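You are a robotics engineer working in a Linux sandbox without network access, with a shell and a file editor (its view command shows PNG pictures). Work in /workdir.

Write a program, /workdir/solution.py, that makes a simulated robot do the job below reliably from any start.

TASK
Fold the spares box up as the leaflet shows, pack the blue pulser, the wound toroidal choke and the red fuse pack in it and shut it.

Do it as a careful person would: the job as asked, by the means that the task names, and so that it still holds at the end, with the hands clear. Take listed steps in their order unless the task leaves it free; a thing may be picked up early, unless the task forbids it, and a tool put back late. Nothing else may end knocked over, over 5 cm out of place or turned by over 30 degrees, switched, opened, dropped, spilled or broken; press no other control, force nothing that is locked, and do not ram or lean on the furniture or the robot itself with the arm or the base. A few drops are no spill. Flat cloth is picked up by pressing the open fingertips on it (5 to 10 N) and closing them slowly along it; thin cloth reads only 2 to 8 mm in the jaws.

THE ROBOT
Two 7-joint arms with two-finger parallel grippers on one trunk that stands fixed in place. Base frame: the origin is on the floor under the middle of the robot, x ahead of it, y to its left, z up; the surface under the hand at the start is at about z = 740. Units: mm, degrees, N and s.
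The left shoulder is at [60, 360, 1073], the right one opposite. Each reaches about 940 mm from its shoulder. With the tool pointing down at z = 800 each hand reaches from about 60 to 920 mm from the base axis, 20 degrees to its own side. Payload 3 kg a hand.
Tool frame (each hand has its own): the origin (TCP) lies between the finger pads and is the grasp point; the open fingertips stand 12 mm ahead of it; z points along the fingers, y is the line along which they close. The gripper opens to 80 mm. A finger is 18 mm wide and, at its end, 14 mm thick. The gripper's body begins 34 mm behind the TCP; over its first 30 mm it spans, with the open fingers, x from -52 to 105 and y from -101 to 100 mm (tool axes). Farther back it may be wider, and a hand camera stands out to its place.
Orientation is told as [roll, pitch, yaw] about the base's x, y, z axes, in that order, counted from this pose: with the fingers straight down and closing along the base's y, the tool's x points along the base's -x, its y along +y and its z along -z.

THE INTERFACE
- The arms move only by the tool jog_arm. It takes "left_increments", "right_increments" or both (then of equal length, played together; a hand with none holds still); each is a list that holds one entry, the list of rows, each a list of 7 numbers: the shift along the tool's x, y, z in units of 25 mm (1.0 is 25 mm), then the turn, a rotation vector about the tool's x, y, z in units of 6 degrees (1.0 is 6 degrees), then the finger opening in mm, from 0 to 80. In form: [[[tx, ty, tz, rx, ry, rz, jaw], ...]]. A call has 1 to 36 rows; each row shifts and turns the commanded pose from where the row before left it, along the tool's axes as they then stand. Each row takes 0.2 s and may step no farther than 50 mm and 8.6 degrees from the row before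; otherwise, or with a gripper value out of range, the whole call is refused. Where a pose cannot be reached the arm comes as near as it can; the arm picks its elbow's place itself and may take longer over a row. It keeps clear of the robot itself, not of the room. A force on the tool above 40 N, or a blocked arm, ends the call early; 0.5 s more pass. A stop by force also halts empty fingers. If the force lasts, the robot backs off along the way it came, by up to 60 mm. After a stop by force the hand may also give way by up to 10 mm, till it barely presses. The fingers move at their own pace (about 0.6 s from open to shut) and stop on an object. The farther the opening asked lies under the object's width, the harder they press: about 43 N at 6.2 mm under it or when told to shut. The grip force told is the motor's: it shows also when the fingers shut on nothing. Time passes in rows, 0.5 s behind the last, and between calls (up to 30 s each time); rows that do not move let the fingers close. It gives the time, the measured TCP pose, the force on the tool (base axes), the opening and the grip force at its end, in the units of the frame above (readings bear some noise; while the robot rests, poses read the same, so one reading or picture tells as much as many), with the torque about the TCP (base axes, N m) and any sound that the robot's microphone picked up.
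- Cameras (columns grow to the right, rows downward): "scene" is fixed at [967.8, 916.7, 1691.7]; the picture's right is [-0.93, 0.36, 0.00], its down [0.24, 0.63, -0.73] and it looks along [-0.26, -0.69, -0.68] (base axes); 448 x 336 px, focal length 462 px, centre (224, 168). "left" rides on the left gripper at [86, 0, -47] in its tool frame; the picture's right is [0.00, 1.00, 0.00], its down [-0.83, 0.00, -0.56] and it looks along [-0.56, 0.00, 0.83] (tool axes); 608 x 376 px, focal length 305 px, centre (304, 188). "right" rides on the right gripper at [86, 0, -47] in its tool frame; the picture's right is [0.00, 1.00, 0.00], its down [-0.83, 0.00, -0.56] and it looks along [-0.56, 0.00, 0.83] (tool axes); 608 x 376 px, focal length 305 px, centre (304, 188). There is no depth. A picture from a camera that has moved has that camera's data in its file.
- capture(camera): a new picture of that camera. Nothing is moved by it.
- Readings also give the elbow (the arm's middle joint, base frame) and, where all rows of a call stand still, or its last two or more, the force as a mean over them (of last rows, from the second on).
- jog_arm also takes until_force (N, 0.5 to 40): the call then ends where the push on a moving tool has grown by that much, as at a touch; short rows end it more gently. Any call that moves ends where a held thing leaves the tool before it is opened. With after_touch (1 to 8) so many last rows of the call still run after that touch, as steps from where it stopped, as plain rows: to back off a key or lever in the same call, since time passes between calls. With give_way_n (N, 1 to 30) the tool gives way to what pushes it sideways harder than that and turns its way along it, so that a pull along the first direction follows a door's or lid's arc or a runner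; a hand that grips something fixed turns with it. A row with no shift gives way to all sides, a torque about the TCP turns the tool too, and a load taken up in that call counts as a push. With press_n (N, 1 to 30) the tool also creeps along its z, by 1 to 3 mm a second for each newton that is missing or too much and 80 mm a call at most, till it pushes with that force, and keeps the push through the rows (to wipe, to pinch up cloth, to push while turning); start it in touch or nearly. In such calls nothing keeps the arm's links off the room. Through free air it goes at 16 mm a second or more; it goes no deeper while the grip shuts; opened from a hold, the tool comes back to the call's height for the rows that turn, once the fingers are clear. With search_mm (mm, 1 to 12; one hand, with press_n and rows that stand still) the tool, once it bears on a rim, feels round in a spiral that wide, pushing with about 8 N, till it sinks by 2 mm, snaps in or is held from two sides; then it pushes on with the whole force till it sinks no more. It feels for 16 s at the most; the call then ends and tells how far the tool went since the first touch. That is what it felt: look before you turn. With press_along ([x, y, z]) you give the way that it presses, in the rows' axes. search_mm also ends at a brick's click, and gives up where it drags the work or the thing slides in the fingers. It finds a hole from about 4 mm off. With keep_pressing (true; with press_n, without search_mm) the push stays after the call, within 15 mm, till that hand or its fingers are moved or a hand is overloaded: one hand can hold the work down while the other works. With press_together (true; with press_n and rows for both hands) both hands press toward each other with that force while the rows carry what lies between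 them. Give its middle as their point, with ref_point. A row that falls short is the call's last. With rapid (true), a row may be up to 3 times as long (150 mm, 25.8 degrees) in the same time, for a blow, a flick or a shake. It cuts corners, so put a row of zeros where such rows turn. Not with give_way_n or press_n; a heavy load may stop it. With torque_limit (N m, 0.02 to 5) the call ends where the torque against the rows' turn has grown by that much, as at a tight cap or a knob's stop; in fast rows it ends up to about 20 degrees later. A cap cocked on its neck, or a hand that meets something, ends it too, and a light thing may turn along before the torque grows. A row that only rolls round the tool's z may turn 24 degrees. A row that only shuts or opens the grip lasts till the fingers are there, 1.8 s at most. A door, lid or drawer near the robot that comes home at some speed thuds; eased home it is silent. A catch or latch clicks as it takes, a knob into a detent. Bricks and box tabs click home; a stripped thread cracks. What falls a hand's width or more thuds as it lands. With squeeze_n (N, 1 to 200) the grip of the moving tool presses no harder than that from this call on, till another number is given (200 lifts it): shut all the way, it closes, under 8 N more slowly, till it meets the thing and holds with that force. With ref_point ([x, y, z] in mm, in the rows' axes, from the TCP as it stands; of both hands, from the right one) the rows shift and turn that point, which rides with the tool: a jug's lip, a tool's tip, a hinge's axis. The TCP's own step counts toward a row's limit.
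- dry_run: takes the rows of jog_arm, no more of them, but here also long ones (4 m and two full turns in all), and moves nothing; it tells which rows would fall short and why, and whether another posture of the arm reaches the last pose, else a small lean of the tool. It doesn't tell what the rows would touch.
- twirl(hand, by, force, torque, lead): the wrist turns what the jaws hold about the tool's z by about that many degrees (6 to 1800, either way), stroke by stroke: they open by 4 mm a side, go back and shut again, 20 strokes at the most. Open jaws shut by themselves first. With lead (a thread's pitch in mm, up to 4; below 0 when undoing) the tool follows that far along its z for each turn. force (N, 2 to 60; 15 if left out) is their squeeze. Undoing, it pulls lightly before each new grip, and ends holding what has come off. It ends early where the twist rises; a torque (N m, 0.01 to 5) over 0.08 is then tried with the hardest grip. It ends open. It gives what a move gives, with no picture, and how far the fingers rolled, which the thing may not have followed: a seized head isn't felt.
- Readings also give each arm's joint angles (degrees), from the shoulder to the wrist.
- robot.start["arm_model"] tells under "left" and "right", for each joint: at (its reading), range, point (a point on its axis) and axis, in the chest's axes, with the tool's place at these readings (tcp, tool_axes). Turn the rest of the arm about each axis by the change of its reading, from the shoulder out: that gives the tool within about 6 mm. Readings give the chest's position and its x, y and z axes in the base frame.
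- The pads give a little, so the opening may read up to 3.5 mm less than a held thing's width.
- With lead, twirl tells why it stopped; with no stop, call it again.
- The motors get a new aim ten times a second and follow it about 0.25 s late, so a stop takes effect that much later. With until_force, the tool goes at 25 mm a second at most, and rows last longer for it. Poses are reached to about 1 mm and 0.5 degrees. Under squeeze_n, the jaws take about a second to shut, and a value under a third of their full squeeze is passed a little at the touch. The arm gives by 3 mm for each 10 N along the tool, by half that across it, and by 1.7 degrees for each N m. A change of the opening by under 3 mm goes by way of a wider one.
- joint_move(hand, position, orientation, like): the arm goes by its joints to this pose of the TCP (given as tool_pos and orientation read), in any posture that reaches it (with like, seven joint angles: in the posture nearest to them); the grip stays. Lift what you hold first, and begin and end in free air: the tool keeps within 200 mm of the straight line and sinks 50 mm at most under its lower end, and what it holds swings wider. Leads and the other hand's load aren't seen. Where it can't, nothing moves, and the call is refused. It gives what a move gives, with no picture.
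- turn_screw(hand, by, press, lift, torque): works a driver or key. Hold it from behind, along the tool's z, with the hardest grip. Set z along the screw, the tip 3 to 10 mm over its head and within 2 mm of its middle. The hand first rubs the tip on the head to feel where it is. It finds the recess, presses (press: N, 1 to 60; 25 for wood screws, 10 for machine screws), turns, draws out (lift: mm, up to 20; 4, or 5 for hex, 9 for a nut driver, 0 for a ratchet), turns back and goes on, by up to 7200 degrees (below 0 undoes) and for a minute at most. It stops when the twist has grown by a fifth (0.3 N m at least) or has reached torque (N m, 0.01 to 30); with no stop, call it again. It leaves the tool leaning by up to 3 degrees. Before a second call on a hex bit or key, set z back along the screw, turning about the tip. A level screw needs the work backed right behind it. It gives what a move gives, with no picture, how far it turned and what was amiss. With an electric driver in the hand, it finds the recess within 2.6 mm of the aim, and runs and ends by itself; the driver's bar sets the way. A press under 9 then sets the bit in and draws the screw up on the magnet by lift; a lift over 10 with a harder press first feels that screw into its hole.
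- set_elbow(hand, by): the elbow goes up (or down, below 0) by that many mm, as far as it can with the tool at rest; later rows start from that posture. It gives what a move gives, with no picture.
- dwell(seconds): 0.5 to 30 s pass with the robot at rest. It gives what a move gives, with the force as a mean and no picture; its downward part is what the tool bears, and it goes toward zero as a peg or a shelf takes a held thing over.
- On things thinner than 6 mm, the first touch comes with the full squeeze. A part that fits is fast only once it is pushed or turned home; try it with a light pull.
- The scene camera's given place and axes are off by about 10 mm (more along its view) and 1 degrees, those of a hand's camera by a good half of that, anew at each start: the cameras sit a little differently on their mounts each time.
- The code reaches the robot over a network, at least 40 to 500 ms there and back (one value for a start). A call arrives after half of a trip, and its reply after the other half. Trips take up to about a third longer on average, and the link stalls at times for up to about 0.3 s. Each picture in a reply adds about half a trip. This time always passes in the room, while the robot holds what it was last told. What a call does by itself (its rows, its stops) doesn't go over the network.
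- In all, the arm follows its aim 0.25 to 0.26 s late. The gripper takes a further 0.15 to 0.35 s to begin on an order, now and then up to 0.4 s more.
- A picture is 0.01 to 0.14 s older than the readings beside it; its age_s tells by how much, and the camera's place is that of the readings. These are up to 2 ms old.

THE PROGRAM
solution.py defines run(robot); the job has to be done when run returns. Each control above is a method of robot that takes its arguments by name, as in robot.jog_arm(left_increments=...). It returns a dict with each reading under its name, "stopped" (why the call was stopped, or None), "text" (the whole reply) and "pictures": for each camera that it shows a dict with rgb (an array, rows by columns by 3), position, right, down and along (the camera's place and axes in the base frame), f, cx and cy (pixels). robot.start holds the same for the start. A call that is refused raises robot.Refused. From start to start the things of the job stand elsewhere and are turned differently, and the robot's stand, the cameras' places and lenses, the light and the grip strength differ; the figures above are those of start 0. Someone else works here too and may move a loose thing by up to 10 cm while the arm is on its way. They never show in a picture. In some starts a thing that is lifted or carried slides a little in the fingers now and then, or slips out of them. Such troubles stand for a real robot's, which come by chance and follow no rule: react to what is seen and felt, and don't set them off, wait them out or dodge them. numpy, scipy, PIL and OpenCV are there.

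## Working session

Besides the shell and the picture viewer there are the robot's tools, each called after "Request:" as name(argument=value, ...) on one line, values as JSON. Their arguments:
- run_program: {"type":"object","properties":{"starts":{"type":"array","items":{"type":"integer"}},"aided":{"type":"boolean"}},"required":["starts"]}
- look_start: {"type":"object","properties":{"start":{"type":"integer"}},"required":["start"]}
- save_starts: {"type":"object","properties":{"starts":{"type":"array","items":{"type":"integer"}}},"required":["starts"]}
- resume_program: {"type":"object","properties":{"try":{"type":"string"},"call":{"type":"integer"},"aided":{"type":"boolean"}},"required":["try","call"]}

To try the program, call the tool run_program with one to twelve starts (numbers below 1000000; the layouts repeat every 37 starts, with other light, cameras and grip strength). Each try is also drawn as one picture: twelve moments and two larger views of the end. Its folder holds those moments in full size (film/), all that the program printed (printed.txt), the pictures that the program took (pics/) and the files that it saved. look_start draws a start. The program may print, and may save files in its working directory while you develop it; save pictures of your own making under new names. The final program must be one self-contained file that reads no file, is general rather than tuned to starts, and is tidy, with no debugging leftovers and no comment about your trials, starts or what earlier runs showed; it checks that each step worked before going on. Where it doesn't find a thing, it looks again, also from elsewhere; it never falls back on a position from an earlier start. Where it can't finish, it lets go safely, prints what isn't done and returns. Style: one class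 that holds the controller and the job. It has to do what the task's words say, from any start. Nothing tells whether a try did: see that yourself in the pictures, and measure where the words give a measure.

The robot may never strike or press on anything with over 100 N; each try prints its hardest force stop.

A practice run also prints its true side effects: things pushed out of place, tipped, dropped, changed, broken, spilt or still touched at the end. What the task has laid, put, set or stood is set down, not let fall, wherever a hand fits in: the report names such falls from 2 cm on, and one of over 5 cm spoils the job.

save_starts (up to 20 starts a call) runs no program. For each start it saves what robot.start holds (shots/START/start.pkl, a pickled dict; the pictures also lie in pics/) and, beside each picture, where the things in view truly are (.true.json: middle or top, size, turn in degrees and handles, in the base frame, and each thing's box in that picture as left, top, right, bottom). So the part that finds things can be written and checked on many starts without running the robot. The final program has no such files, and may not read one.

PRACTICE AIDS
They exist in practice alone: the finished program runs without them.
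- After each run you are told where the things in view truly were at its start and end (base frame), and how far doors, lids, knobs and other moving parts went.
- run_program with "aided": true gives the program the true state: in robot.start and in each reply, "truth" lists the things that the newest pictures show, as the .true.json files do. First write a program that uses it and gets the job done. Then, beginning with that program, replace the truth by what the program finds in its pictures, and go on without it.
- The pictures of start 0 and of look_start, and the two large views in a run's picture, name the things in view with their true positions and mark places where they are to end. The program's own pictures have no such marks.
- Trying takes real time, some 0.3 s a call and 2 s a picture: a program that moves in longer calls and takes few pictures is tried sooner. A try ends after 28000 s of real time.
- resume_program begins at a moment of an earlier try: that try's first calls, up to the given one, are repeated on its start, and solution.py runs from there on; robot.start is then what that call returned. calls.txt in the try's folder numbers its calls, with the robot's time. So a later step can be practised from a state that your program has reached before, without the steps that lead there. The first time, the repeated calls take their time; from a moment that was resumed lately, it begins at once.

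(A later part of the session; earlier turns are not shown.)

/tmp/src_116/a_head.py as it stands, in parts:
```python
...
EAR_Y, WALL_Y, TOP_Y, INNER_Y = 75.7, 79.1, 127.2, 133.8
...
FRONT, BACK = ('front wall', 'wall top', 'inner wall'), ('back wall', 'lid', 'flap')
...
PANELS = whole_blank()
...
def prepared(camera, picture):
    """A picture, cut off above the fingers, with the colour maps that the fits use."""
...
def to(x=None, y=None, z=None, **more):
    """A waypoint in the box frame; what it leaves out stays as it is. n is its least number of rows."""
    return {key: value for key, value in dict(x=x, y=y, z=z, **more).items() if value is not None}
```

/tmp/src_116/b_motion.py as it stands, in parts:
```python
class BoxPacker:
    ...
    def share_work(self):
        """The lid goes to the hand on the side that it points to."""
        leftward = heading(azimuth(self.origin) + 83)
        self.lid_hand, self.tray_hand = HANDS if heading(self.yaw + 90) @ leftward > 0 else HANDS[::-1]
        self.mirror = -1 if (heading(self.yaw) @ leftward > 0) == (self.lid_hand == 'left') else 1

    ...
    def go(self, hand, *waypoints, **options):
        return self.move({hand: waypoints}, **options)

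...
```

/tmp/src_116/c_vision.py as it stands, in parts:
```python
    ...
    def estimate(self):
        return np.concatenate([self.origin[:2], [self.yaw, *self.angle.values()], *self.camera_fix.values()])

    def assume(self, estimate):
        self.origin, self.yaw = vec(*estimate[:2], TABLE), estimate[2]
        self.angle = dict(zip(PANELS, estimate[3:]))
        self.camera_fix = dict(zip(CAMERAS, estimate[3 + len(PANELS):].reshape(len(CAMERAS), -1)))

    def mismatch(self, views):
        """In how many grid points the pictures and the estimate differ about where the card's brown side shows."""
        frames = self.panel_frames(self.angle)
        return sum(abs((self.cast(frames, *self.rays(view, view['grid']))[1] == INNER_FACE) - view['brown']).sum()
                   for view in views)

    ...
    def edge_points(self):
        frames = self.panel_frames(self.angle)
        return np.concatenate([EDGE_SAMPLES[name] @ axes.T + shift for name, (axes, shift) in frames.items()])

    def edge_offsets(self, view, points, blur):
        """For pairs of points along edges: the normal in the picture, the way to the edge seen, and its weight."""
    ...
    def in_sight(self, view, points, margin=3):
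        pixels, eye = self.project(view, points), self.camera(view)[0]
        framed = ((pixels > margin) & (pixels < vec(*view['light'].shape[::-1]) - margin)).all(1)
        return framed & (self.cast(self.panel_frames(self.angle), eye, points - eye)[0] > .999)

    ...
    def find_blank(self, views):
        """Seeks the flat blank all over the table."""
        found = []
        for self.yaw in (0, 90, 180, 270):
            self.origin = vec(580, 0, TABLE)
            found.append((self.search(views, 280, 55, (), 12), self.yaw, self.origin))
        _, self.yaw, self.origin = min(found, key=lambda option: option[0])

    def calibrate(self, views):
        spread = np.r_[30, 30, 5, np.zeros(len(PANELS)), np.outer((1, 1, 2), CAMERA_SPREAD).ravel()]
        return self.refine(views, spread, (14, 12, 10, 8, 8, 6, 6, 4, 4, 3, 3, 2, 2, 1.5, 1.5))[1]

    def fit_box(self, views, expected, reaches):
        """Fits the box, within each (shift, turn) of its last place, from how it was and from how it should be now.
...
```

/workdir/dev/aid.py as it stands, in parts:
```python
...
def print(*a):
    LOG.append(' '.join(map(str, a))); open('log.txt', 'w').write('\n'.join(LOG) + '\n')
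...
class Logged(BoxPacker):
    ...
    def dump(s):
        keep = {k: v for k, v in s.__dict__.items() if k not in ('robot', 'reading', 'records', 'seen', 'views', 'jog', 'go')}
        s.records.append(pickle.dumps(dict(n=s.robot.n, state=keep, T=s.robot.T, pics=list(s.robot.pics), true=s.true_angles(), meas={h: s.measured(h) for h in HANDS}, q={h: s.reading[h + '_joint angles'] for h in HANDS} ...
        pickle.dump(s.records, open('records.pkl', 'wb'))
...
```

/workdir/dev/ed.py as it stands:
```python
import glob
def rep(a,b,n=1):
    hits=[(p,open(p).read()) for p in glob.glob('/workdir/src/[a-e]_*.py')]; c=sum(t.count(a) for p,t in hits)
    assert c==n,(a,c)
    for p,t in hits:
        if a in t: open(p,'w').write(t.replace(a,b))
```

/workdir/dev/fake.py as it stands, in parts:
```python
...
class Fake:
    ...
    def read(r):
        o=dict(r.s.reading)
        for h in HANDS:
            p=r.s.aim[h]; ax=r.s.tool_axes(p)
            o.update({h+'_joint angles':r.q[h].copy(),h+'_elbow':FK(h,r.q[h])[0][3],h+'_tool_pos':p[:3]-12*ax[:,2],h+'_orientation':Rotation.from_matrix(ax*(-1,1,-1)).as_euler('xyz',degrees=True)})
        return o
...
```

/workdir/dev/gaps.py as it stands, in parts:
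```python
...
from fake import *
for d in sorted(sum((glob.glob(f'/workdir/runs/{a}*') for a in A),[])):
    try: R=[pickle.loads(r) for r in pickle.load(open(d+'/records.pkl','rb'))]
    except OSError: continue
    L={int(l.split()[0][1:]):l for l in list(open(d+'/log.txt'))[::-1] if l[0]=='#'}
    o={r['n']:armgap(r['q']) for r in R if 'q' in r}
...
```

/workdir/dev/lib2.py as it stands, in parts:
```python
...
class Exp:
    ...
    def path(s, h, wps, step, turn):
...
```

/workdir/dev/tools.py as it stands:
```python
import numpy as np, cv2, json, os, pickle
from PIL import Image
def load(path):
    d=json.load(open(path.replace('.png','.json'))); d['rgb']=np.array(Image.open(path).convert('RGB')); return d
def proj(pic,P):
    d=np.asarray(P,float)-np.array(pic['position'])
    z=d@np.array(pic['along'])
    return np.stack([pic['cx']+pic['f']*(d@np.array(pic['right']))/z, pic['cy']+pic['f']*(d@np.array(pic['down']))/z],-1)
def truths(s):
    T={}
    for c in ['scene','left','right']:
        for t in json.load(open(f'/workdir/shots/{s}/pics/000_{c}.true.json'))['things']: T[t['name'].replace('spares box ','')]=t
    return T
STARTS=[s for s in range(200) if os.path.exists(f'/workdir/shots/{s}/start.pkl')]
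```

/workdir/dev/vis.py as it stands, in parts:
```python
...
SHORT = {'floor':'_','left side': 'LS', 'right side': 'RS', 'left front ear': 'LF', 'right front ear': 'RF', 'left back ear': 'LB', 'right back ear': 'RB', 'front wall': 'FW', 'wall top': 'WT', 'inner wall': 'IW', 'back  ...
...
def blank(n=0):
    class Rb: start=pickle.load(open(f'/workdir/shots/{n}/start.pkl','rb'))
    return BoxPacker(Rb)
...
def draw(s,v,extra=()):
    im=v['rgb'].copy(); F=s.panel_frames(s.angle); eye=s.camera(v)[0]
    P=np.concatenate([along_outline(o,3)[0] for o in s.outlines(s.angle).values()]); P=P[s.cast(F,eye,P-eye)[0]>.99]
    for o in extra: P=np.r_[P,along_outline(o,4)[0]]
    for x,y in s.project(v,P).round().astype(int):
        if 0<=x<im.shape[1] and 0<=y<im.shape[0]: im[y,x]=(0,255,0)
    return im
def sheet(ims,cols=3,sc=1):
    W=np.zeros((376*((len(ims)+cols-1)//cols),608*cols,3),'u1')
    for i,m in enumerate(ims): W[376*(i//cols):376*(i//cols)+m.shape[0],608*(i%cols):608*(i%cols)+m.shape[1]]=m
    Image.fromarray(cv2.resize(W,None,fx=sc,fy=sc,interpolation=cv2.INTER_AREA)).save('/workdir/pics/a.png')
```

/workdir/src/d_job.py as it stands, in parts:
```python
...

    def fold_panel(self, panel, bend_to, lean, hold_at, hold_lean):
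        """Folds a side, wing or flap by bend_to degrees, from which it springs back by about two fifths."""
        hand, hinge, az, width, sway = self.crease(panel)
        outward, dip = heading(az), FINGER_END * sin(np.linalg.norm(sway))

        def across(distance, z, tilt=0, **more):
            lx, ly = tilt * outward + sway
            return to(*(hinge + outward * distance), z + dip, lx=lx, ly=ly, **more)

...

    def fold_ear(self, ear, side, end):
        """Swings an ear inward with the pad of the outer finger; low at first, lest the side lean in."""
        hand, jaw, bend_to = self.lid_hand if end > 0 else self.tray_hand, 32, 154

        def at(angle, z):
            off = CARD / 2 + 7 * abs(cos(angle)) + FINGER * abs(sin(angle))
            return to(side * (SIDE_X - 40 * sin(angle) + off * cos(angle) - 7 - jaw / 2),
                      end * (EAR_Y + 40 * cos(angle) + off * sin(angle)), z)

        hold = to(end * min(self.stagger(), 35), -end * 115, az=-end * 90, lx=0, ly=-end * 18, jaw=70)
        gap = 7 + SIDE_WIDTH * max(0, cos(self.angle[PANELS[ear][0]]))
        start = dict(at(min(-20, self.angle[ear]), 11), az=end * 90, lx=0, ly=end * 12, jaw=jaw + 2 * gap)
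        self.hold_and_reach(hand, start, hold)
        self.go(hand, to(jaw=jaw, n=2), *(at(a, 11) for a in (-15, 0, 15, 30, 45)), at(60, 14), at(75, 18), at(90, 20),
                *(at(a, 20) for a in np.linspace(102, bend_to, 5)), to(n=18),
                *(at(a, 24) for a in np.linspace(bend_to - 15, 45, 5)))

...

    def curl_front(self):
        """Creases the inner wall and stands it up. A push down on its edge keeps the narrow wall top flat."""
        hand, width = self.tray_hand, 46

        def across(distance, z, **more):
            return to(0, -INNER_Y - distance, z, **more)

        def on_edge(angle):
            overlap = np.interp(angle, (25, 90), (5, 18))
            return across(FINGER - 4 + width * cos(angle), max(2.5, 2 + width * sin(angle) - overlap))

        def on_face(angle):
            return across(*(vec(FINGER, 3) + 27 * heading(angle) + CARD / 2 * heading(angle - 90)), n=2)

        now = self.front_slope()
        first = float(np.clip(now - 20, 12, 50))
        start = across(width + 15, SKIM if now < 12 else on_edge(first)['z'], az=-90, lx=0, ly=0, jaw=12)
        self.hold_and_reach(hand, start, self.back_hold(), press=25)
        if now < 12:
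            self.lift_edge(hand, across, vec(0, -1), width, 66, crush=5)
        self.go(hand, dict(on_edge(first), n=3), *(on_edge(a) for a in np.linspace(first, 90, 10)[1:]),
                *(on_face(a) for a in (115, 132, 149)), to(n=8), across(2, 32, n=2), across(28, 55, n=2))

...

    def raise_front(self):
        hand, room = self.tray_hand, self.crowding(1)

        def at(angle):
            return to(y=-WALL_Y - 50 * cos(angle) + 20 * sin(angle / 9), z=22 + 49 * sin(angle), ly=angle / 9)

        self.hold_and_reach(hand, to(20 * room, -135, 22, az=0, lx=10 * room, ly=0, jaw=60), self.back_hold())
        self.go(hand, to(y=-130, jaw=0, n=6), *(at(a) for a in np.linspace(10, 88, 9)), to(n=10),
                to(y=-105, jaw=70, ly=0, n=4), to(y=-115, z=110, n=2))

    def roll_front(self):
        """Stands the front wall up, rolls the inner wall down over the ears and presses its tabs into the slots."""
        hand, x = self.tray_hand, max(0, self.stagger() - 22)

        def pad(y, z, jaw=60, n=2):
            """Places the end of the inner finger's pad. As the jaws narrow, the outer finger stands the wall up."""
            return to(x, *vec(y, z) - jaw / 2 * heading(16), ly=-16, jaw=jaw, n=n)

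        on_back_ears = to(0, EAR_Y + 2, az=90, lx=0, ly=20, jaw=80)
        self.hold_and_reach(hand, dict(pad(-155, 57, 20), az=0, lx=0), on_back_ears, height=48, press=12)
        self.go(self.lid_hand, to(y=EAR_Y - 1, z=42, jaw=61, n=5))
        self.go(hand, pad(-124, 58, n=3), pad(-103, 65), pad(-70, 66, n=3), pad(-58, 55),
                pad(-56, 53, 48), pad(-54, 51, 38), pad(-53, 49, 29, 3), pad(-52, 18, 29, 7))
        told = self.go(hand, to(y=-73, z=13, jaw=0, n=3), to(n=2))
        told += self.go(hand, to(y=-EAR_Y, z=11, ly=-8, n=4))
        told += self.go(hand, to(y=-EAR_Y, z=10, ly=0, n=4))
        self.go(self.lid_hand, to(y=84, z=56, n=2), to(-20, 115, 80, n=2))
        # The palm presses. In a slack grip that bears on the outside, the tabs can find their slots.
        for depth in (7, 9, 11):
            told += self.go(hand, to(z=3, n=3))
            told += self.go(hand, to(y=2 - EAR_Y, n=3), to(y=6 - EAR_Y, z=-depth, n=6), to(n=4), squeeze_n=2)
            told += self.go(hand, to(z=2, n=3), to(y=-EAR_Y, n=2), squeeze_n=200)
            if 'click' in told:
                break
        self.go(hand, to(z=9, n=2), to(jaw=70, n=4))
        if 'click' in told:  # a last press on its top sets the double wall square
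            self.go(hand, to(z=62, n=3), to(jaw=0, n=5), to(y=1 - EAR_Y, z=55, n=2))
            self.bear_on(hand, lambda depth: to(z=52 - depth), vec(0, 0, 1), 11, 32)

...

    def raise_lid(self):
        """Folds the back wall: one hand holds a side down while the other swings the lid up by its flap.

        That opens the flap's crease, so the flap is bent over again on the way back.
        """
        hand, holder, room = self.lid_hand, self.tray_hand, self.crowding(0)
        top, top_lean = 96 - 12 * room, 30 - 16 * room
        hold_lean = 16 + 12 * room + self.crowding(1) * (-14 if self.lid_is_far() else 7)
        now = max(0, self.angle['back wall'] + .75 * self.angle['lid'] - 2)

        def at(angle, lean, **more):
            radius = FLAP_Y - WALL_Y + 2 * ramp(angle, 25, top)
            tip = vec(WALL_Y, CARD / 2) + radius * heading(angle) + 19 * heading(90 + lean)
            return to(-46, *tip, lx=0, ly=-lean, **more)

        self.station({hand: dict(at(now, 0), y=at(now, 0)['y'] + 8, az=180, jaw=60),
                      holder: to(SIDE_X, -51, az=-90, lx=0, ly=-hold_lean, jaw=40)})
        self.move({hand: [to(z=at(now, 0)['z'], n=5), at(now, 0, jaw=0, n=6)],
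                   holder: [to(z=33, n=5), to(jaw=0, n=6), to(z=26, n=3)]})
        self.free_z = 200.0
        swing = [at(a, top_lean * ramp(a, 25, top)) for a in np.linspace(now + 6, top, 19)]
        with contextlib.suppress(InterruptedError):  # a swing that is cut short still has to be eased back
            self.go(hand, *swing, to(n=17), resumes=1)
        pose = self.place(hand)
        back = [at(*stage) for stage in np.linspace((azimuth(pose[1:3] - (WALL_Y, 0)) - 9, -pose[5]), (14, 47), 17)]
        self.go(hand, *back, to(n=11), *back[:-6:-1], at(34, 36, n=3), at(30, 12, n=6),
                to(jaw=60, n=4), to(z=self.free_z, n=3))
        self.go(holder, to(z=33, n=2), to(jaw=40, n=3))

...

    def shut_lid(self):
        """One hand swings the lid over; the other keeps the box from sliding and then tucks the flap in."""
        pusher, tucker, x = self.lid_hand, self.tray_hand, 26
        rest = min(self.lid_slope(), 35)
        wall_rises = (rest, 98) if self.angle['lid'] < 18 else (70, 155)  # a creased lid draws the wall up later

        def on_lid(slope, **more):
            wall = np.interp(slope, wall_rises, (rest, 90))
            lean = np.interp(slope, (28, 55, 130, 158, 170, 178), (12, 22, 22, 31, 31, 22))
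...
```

View /workdir/pics/a.png

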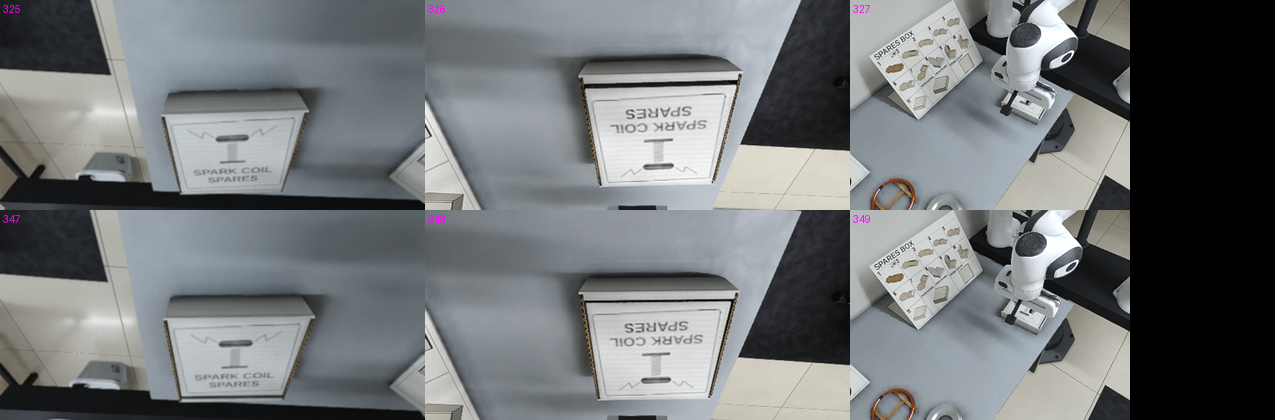

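```bash
cd /workdir && cat dev/vis.py | cut -c1-220; ls runs/116_start306/pics | grep png | tr '\n' ' '; cat runs/116_start306/pics/325_left.json | tr -d ' \n' | cut -c1-500
```

```text
"""Offline vision bench."""
import sys,glob,time; sys.path.insert(0,'/workdir/dev')
from tools import *
exec(''.join(open(f).read() for f in sorted(glob.glob('/workdir/src/[a-d]_*.py'))))
np.set_printoptions(precision=1,suppress=True,linewidth=200)
SHORT = {'floor':'_','left side': 'LS', 'right side': 'RS', 'left front ear': 'LF', 'right front ear': 'RF', 'left back ear': 'LB', 'right back ear': 'RB', 'front wall': 'FW', 'wall top': 'WT', 'inner wall': 'IW', 'back 
def moments(run):
    """[(record, {camera: picture})] for each group of captures."""
    d=glob.glob(f'/workdir/runs/{run}')[0]; R=[pickle.loads(r) for r in pickle.load(open(d+'/records.pkl','rb'))]
    fs=sorted(glob.glob(d+'/pics/*.png')); st={f.split('_')[-1][:-4]:load(f) for f in fs if '/000_' in f}; fs=[f for f in fs if '/000_' not in f]
    G=[]; last=-9
    for (n,c),f in zip(R[-1]['pics'],fs):
        if n!=last+1: G.append([n,{}])
        G[-1][0]=n; G[-1][1][c]=load(f); last=n
    return [(R[0],st)]+[(next(r for r in R if r['n']>=n),p) for n,p in G]
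def blank(n=0):
    class Rb: start=pickle.load(open(f'/workdir/shots/{n}/start.pkl','rb'))
    return BoxPacker(Rb)
def set_true(s,r):
    b=r['T']['spares box']; s.origin=vec(*b['centre'][:2],740); s.yaw=b['yaw']; s.mirror=r['state']['mirror']; s.angle=dict.fromkeys(PANELS,0.); s.angle.update(r['true'])
def draw(s,v,extra=()):
    im=v['rgb'].copy(); F=s.panel_frames(s.angle); eye=s.camera(v)[0]
    P=np.concatenate([along_outline(o,3)[0] for o in s.outlines(s.angle).values()]); P=P[s.cast(F,eye,P-eye)[0]>.99]
    for o in extra: P=np.r_[P,along_outline(o,4)[0]]
    for x,y in s.project(v,P).round().astype(int):
        if 0<=x<im.shape[1] and 0<=y<im.shape[0]: im[y,x]=(0,255,0)
    return im
def sheet(ims,cols=3,sc=1):
    W=np.zeros((376*((len(ims)+cols-1)//cols),608*cols,3),'u1')
    for i,m in enumerate(ims): W[376*(i//cols):376*(i//cols)+m.shape[0],608*(i%cols):608*(i%cols)+m.shape[1]]=m
    Image.fromarray(cv2.resize(W,None,fx=sc,fy=sc,interpolation=cv2.INTER_AREA)).save('/workdir/pics/a.png')
000_left.png 000_right.png 000_scene.png 007_left.png 008_right.png 011_left.png 012_right.png 018_left.png 019_right.png 034_left.png 035_right.png 050_left.png 051_right.png 060_left.png 061_right.png 070_left.png 071_right.png 081_left.png 082_right.png 093_left.png 094_right.png 106_left.png 107_right.png 121_left.png 122_right.png 130_left.png 131_right.png 158_left.png 159_right.png 164_left.png 165_right.png 180_left.png 181_right.png 196_left.png 197_right.png 210_left.png 211_right.png 221_left.png 222_right.png 223_scene.png 235_right.png 250_right.png 252_left.png 253_right.png 254_scene.png 260_right.png 276_right.png 278_left.png 279_right.png 280_scene.png 287_right.png 300_right.png 303_left.png 304_right.png 305_scene.png 325_left.png 326_right.png 327_scene.png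 347_left.png 348_right.png 349_scene.png 369_left.png 370_right.png 371_scene.png {"position":[617.0,57.3,986.6],"right":[0.0614,-0.9981,-0.005],"down":[-0.7352,-0.0485,0.6761],"along":[-0.675,-0.0378,-0.7368],"f":305.1,"cx":304.0,"cy":188.0,"age_s":0.037}
```

```bash
cd /workdir && cat > /tmp/chain.py <<'P'
import sys; sys.path.insert(0,'/workdir/dev')
exec(open('/workdir/dev/vis.py').read())
d='/workdir/runs/116_start306/pics/'
def V(*ns):
    out=[]
    for n in ns:
        for f in sorted(glob.glob(d+f'{n:03d}_*.png')): out.append(prepared(f.split('_')[-1][:-4],load(f)))
    return out
s=blank()
v=V(0); s.find_blank(v); s.calibrate(v); s.share_work(); v+=V(7,8,11,12); print(s.calibrate(v), s.camera_fix)
E=[(18,{'left side':38}),(34,{'right side':82,'right front ear':-25,'right back ear':-25}),(50,{'left side':82,'left front ear':-20,'left back ear':-20}),
(60,{'left front ear':85}),(70,{'right front ear':85}),(81,{'left back ear':85}),(93,{'right back ear':85}),(106,dict(zip(FRONT,(0,15,58)))),(121,dict(zip(FRONT,(0,15,58)))),(130,dict(zip(FRONT,(41,12,38)))),(158,dict(zip(FRONT,(89,85,95))))]
pickle.dump((s.estimate(),s.mirror),open('/tmp/e306.pkl','wb'))
P
python3 /tmp/chain.py; dev/V 116_start306 0.4 5 18 34 50 60 70 81 93 106 121 130 158 164 180 196 210 221 252 278 303 304
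```

```text
0.8461990313788371 {'left': array([-1.3, -2. ,  9.9, -0.1,  0.1,  0.4, -0.5]), 'right': array([ 2.4, -1.7, -1.7,  0.3, -0.2,  0.1, -0.7]), 'scene': array([ 0.8,  0.8,  4.1, -0.2,  0.4,  0.5,  1.6])}
```

View /workdir/pics/a.png

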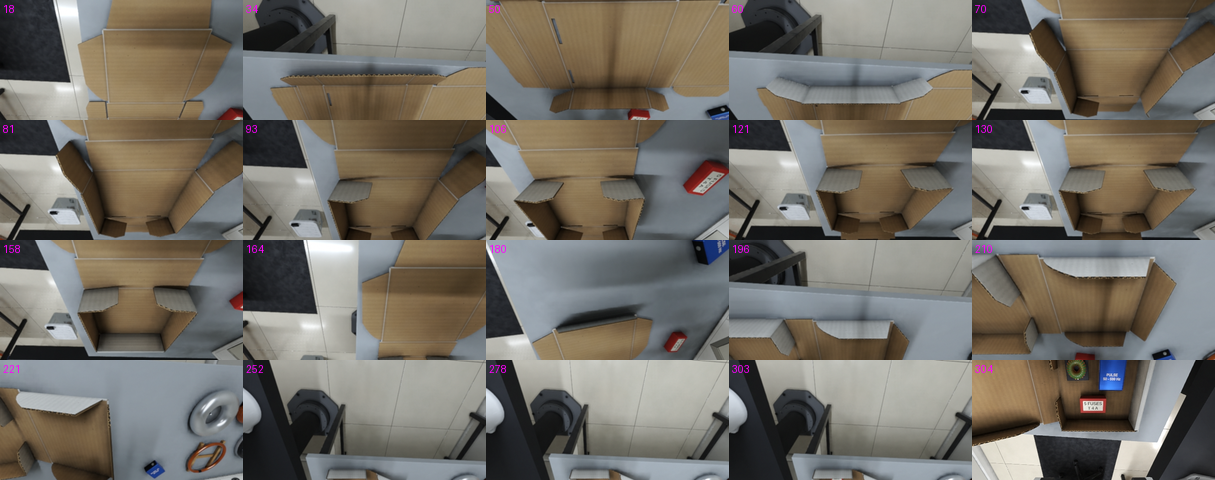

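```bash
cd /workdir && cat > /tmp/chain.py <<'P'
import sys; sys.path.insert(0,'/workdir/dev')
exec(open('/workdir/dev/vis.py').read())
d='/workdir/runs/116_start306/pics/'
def V(*ns):
    out=[]
    for n in ns:
        for f in sorted(glob.glob(d+f'{n:03d}_*.png')): out.append(prepared(f.split('_')[-1][:-4],load(f)))
    return out
s=blank(); e,s.mirror=pickle.load(open('/tmp/e306.pkl','rb')); s.assume(e)
shut=dict(zip(BACK,(89,92,87)))
E=[(18,{}),(34,{'left side':38}),(50,{'right side':82,'right front ear':-25,'right back ear':-25}),(60,{'left side':82,'left front ear':-20,'left back ear':-20}),
(70,{'left front ear':85}),(81,{'right front ear':85}),(93,{'left back ear':85}),(106,{'right back ear':85}),(121,dict(zip(FRONT,(0,15,58)))),(130,dict(zip(FRONT,(41,12,38)))),(158,dict(zip(FRONT,(89,85,95)))),
(164,{}),(180,{'flap':64}),(196,{'left wing':95}),(210,{'right wing':95}),(221,dict(zip(BACK,(24,0,66)))),(252,{}),(278,{}),(303,{}),(325,shut),(347,shut),(369,shut)]
st={};ims=[]
for n,ex in E:
    st[n]=s.estimate(); v=V(n,n+1,n+2); q=s.fit_box(v,ex,[(10,4),(130,10)] if n in(18,164) else [(10,4)])
    print(n,round(q,2),s.origin[:2],round(s.yaw,1),' '.join(f'{SHORT[k]}{a:.0f}' for k,a in s.angle.items() if abs(a)>3))
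    if n in(325,347): ims+=[draw(s,x) for x in v[:2]]
pickle.dump((st,s.mirror),open('/tmp/st306.pkl','wb')); sheet(ims,2,.9)
P
python3 /tmp/chain.py
```

```text
18 0.85 [488.2  29.5] 273.0 
34 0.86 [488.5  27.2] 273.1 LS35
50 0.84 [490.6  27.7] 273.4 LS35 RS87 RF-30 RB-31
60 0.81 [490.3  27.5] 273.2 LS85 RS88 LF-21 RF-30 LB-22 RB-30
70 0.79 [491.8  26.8] 272.9 LS79 RS87 LF82 RF-27 LB-20 RB-30
81 0.8 [492.7  26.5] 272.9 LS79 RS81 LF83 RF84 LB-21 RB-30
93 0.81 [492.4  26.4] 272.9 LS79 RS81 LF83 RF84 LB86 RB-30
106 0.8 [492.5  26.3] 272.9 LS79 RS80 LF83 RF83 LB85 RB85
121 0.81 [496.8  25.7] 273.3 WT7 IW61 LS78 RS79 LF82 RF83 LB85 RB86
130 0.83 [500.4  25. ] 273.8 FW39 WT12 IW39 LS78 RS79 LF84 RF82 LB85 RB86
158 0.73 [500.4  25.4] 273.0 FW90 WT81 IW99 LS70 RS89 LF84 RF83 LB78 RB83
164 0.76 [393.9  17.5] 272.8 FW92 WT80 IW97 LS88 RS90 LF84 RF83 LB81 RB84
180 0.85 [393.6  17.8] 273.8 FW92 WT80 IW97 FL62 LS91 RS90 LF84 RF83 LB83 RB83
196 0.81 [396.5  15.8] 273.6 FW92 WT80 IW96 FL65 LS89 RS90 LF84 RF83 LB83 RB83 LW99
210 0.79 [398.4  17.9] 273.5 FW92 WT80 IW96 FL64 LS90 RS89 LF84 RF83 LB83 RB84 LW100 RW98
221 0.8 [396.1  18.7] 273.7 FW91 WT79 IW96 BW27 FL67 LS91 RS91 LF82 RF81 LB86 RB87 LW100 RW96
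252 0.78 [395.5  17.2] 273.8 FW91 WT81 IW98 BW27 FL66 LS88 RS93 LF82 RF82 LB86 RB85 LW100 RW97
278 0.83 [396.2  17. ] 274.2 FW92 WT80 IW100 BW27 FL65 LS88 RS94 LF85 RF82 LB86 RB85 LW101 RW99
303 0.8 [395.9  16.3] 274.0 FW91 WT83 IW97 BW27 FL66 LS88 RS92 LF84 RF81 LB85 RB87 LW98 RW98
325 0.64 [386.7  19.4] 275.1 FW91 WT79 IW98 BW58 LID109 FL30 LS90 RS91 LF85 RF85 LB85 RB87 LW94 RW99
347 0.75 [386.5  19.3] 275.3 FW92 WT81 IW98 BW87 LID92 FL67 LS91 RS91 LF83 RF86 LB86 RB87 LW94 RW99
369 0.75 [387.1  19.4] 275.3 FW91 WT81 IW99 BW88 LID92 FL67 LS92 RS91 LF80 RF86 LB87 RB87 LW95 RW100
```

View /workdir/pics/a.png

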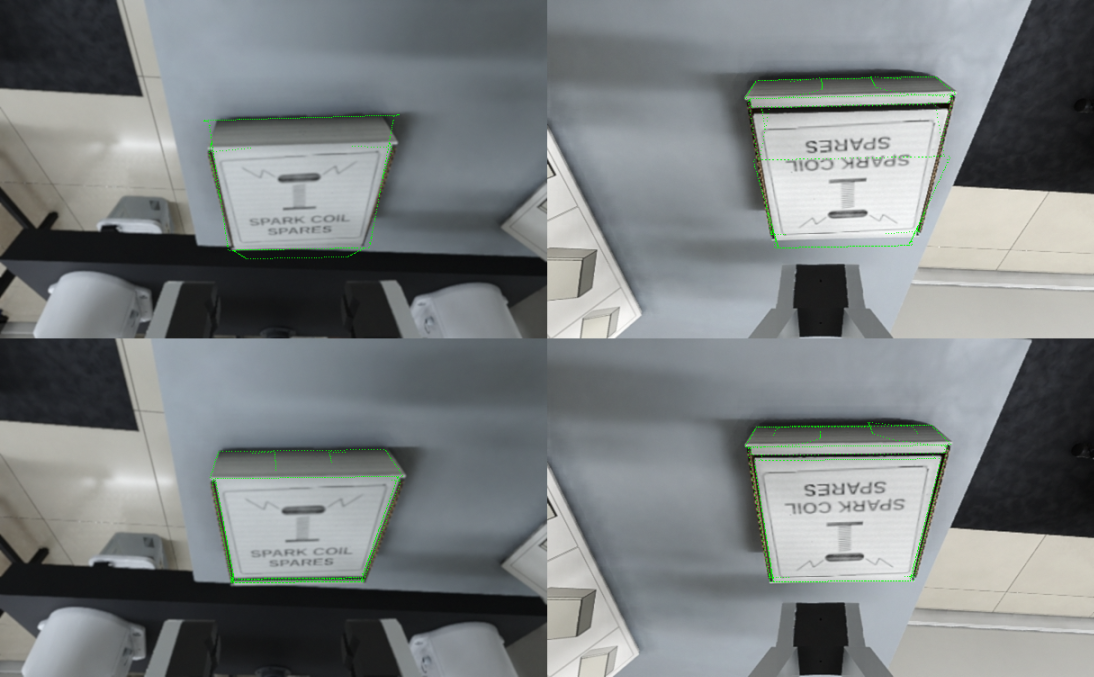

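```bash
cd /workdir && cat > /tmp/c2.py <<'P'
import sys; sys.path.insert(0,'/workdir/dev')
exec(open('/workdir/dev/vis.py').read())
d='/workdir/runs/116_start306/pics/'
def V(*ns):
    out=[]
    for n in ns:
        for f in sorted(glob.glob(d+f'{n:03d}_*.png')): out.append(prepared(f.split('_')[-1][:-4],load(f)))
    return out
s=blank(); st,s.mirror=pickle.load(open('/tmp/st306.pkl','rb'))
shut=dict(zip(BACK,(89,92,87)))
old=s.refine
def refine(views,*a):
    b=' '.join(f'{SHORT[k]}{s.angle[k]:.0f}' for k in BACK); o=s.origin[:2].copy(); y=s.yaw
    m,q=old(views,*a); print('  ',o,round(y,1),b,'->',s.origin[:2],round(s.yaw,1),' '.join(f'{SHORT[k]}{s.angle[k]:.0f}' for k in BACK),f'mis {s.mismatch(views):.0f} misfit {m:.0f} q {q:.2f}'); return m,q
s.refine=refine
for n,m in((325,325),(347,347),(369,347),(347,325)):
    s.assume(st[m]); print(n); s.fit_box(V(n,n+1,n+2),shut,[(10,4)])
P
python3 /tmp/c2.py
```

```text
325
   [404.8  19.3] 274.0 BW27 LID2 FL66 -> [392.   18.8] 275.0 BW51 LID-4 FL67 mis 987 misfit 673 q 0.48
   [396.7  16.8] 272.8 BW89 LID92 FL87 -> [386.7  19.7] 275.0 BW87 LID92 FL83 mis 94 misfit 252 q 0.68
   [395.8  18.5] 274.9 BW76 LID87 FL34 -> [386.7  19.4] 275.1 BW58 LID109 FL30 mis 89 misfit 217 q 0.64
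347
   [384.4  18.1] 275.2 BW58 LID109 FL30 -> [386.   19.1] 275.2 BW58 LID113 FL0 mis 89 misfit 246 q 0.65
   [386.4  19.1] 275.0 BW89 LID92 FL87 -> [386.4  19.3] 275.2 BW88 LID91 FL88 mis 88 misfit 214 q 0.74
   [386.9  19.4] 275.8 BW90 LID88 FL77 -> [386.5  19.3] 275.3 BW87 LID92 FL67 mis 88 misfit 204 q 0.75
369
   [385.8  17.5] 275.1 BW58 LID109 FL30 -> [386.8  19.3] 275.2 BW58 LID112 FL0 mis 91 misfit 232 q 0.66
   [386.9  18.9] 274.8 BW89 LID92 FL87 -> [386.8  19.5] 275.2 BW88 LID92 FL86 mis 89 misfit 210 q 0.75
   [388.2  19.4] 275.4 BW89 LID89 FL71 -> [387.1  19.4] 275.3 BW88 LID92 FL67 mis 86 misfit 195 q 0.76
347
   [404.9  18.3] 275.5 BW27 LID2 FL66 -> [392.4  19.1] 275.6 BW53 LID-3 FL55 mis 1072 misfit 545 q 0.54
   [393.4  18.2] 274.8 BW89 LID92 FL87 -> [386.6  19.2] 275.2 BW88 LID91 FL88 mis 89 misfit 246 q 0.73
   [396.4  18.6] 274.9 BW81 LID85 FL45 -> [387.   19.1] 275.4 BW61 LID111 FL27 mis 92 misfit 233 q 0.68
```

```bash
cd /workdir && cat > /tmp/cands.py <<'P'
import sys; sys.path.insert(0,'/workdir/dev')
exec(open('/workdir/dev/vis.py').read())
import os
STD={'LS1':{'left side':38},'RS':{'right side':82,'right front ear':-25,'right back ear':-25},'LS':{'left side':82,'left front ear':-20,'left back ear':-20},
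**{e:{e:85} for e in PANELS if 'ear' in e},'curl_front':dict(zip(FRONT,(0,15,58))),'raise_front':dict(zip(FRONT,(41,12,38))),'roll_front':dict(zip(FRONT,(89,85,95))),
'flap':{'flap':64},'lw':{'left wing':95},'rw':{'right wing':95},'raise_lid':dict(zip(BACK,(24,0,66))),'shut_lid':dict(zip(BACK,(89,92,87)))}
def which(fn,a):
    if fn in STD: return fn
    if fn=='fold_ear': return next((e for e in('left front ear','right front ear','left back ear','right back ear') if a[e]<=73),None)
    if fn=='fold_panel':
        if a['left side']<=22: return 'LS1'
        if a['front wall']<50: return 'RS' if a['right side']<=72 else 'LS'
        return 'flap' if a['flap']<=52 else 'lw' if a['left wing']<=87 else 'rw'
out=[]; only=sys.argv[2]
for d in sorted(sum((glob.glob(f'/workdir/runs/{a}*') for a in sys.argv[3:]),[])):
    if not os.path.exists(d+'/records.pkl'): continue
    R=[pickle.loads(r) for r in pickle.load(open(d+'/records.pkl','rb'))]
    L=[l.split() for l in open(d+'/log.txt') if l.startswith('#')]
    if not any(l[1]=='fit' for l in L) or R[0]['n']>3: continue
    fs=[f for f in sorted(glob.glob(d+'/pics/*.png')) if '/000_' not in f]; P={n:(c,f) for (n,c),f in zip(R[-1]['pics'],fs)}
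    fn=None
    for l in L:
        if l[1] in('fold_panel','fold_ear','curl_front','raise_front','roll_front','raise_lid','shut_lid'): fn=l[1]
        if l[1]=='fit' and fn:
            n=int(l[0][1:]); ns=[n]
            while ns[-1]-1 in P: ns.append(ns[-1]-1)
            r0=[r for r in R if r['n']<ns[-1]][-1]; r1=next(r for r in R if r['n']>=n)
            s=blank(); s.__dict__.update(r0['state']); k=which(fn,s.angle); fn=None
            if not k or (only!='all' and k!=only): continue
            views=[prepared(P[m][0],load(P[m][1])) for m in ns[::-1]]
            C=[]; old=s.refine
            def refine(views,*a):
                m,q=old(views,*a); pts=s.edge_points(); per=[]
                for v in views:
                    sh=s.in_sight(v,pts[:,0]); per.append((sh.sum(),s.edge_offsets(v,pts,1.5)[2][sh].sum(),v['camera']))
                C.append(dict(mis=s.mismatch(views),m=m,q=q,per=per,a=dict(s.angle),o=s.origin.copy())); return m,q
            s.refine=refine
            try: s.fit_box(views,STD[k],[(10,4)])
            except Exception as e: print(d,e); continue
            out.append((d[14:],n,k,list(STD[k]),r1['true'],C))
    pickle.dump(out,open(sys.argv[1],'wb'))
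P
export OMP_NUM_THREADS=1 OPENBLAS_NUM_THREADS=1
(python3 /tmp/cands.py /tmp/c_shut.pkl shut_lid 09 10 11 > /tmp/c1.txt 2>&1 &) ; (python3 /tmp/cands.py /tmp/c_all.pkl all 115 117 > /tmp/c2.txt 2>&1 &) ; sleep 20; cat /tmp/c1.txt /tmp/c2.txt
python3 - <<'P'
exec(open('/workdir/dev/ed.py').read())
rep("""        self.go(self.lid_hand, to(y=84, z=56, n=2), to(-20, 115, 80, n=2))
""","""        # The hold has splayed the back ears, so they are pushed in again.
        self.go(self.lid_hand, to(y=80, z=58, n=2), to(y=112, n=2), to(z=34, n=2), to(y=EAR_Y + 2, n=5), to(n=2),
                to(y=100, n=3), to(-20, 115, 80, n=2))
""")
rep("self.tray_hand, 32, 154","self.tray_hand, 32, 157 + 3 * end")
P
grep -n 'shut_lid' runs/117_start297/log.txt | tail -9 | sed 's/  */ /g; s/\[ /[/g' | cut -c1-170;  grep -n 'shut_lid' runs/115_start262/log.txt | tail -4 | sed 's/  */ /g; s/\[ /[/g' | cut -c1-170; for d in runs/115* runs/117*; do grep 'shut_lid' $d/log.txt | tail -2 | head -1| sed 's/  */ /g; s/\[ /[/g' | cut -c1-170; done
```

```text
252:#265 shut_lid t640 A[-27. 17. 134.2] F[0 2 0] w40 | box=[-2 -3]1t0 LB=90 BW=90 LID=38
253:#266 shut_lid t642 B[25.8 -127.1 66.8] F[0 1 1] w0 | box=[-2 -5]1t0
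254:#267 shut_lid t644 A[-26.8 -17.3 91.1] F[0 1 0] w40 | box=[-2 -8]1t0 LID=66 el=5
255:#268 shut_lid t647 B[26.1 -73.2 62.4] F[-1 -4 -6] w0 | BW=88 LID=64 FL=104
256:#269 shut_lid t649 A[-26.6 -20.3 81.8] F[0 1 6] w40 B[26. -71.3 61.3] F[1 -2 -3] w0 | BW=90 LID=73 FL=122
257:#270 shut_lid t651 A[-26.4 -21.1 75.2] F[0 3 5] w40 B[25.8 -78.8 60.5] F[1 -2 -2] w0 | LID=78 FL=110
258:#271 shut_lid t652 B[25.2 -108.9 62.8] F[0 0 0] w0 | box=[-2 -9]1t0 FL=96
259:#272 shut_lid t656 A[-26.4 -26.1 52.8] F[-1 0 1] w40 | LID=92 FL=88
260:#273 shut_lid t660 A[-25.2 132.1 150.2] F[0 0 0] w40 B[25. -85.4 130.1] F[0 1 0] w0 | RB=90 el=3
274:#276 shut_lid t646 A[-27.4 -23.3 75.8] F[0 2 5] w40 B[27. -77.8 60.7] F[0 -3 -3] w0 | LID=77 FL=116
275:#277 shut_lid t647 B[26.4 -108. 62.7] F[1 0 0] w0 | LID=79 FL=96
276:#278 shut_lid t651 A[-28. -27.2 53.5] F[-1 -1 1] w40 | BW=88 LID=92 FL=88
277:#279 shut_lid t654 A[-27.2 130.7 149.4] F[-1 1 -1] w40 B[27.4 -85.1 129.7] F[-1 0 0] w0 | RB=89 el=1
#286 shut_lid t608 A[-26.1 -26.9 53.4] F[1 1 1] w40 | box=[1 -8]1t0 LID=92 FL=89
#278 shut_lid t651 A[-28. -27.2 53.5] F[-1 -1 1] w40 | BW=88 LID=92 FL=88
#287 shut_lid t610 A[-27.2 -25.7 53. ] F[0 0 1] w40 | LID=92 FL=88
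#305 shut_lid t632 A[-26.3 -27.4 52.8] F[-1 1 2] w40 | LID=92 FL=88
#259 shut_lid t567 A[-24.4 -27.2 52.9] F[0 0 0] w40 | LID=92 FL=88
#279 shut_lid t698 A[-26.3 -28.2 52.1] F[-1 -1 1] w40 | LS=90 LID=94 FL=86
#320 shut_lid t766 A[-25.1 -26.8 53.8] F[0 0 1] w40 | BW=88 LID=92 FL=88
#311 shut_lid t666 A[-26.3 -27.9 53.3] F[0 -1 2] w40 | box=[1 -9]-2t0 LID=91 FL=89
#302 shut_lid t675 A[-27.4 -27.8 52.1] F[0 0 0] w40 | LID=92 FL=88
#287 shut_lid t663 A[-26.7 -26.6 52. ] F[0 -1 1] w40 | LID=94 FL=86
#273 shut_lid t610 A[-24.8 -27. 52.4] F[-1 -1 0] w40 | LID=94 FL=86
#293 shut_lid t615 A[-25.9 -28.6 54. ] F[-1 1 1] w40 | BW=88 LID=93 FL=87
#272 shut_lid t656 A[-26.4 -26.1 52.8] F[-1 0 1] w40 | LID=92 FL=88
#306 shut_lid t635 A[-26. -28. 52.1] F[1 -1 1] w40 | LID=93 FL=87
#314 shut_lid t637 A[-26.2 -26.1 53.5] F[0 -1 1] w40 | BW=88 LID=93 FL=86
#345 shut_lid t730 A[-25.7 -26.6 52.9] F[0 0 1] w39 | BW=88 LID=93 FL=87
```

```bash
cd /workdir && ls runs/116_start297/pics | grep png | tail -7 | tr '\n' ' '; N=$(ls runs/116_start297/pics | grep png | tail -6 | cut -c1-3 | sed 's/^0*//' | tr '\n' ' '); set -- $N; dev/V 116_start297 0.9 2 $2 $4 $5; dev/mk 's.run()' Logged
```

```text
316_right.png 318_left.png 319_right.png 320_scene.png 340_left.png 341_right.png 342_scene.png 
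```

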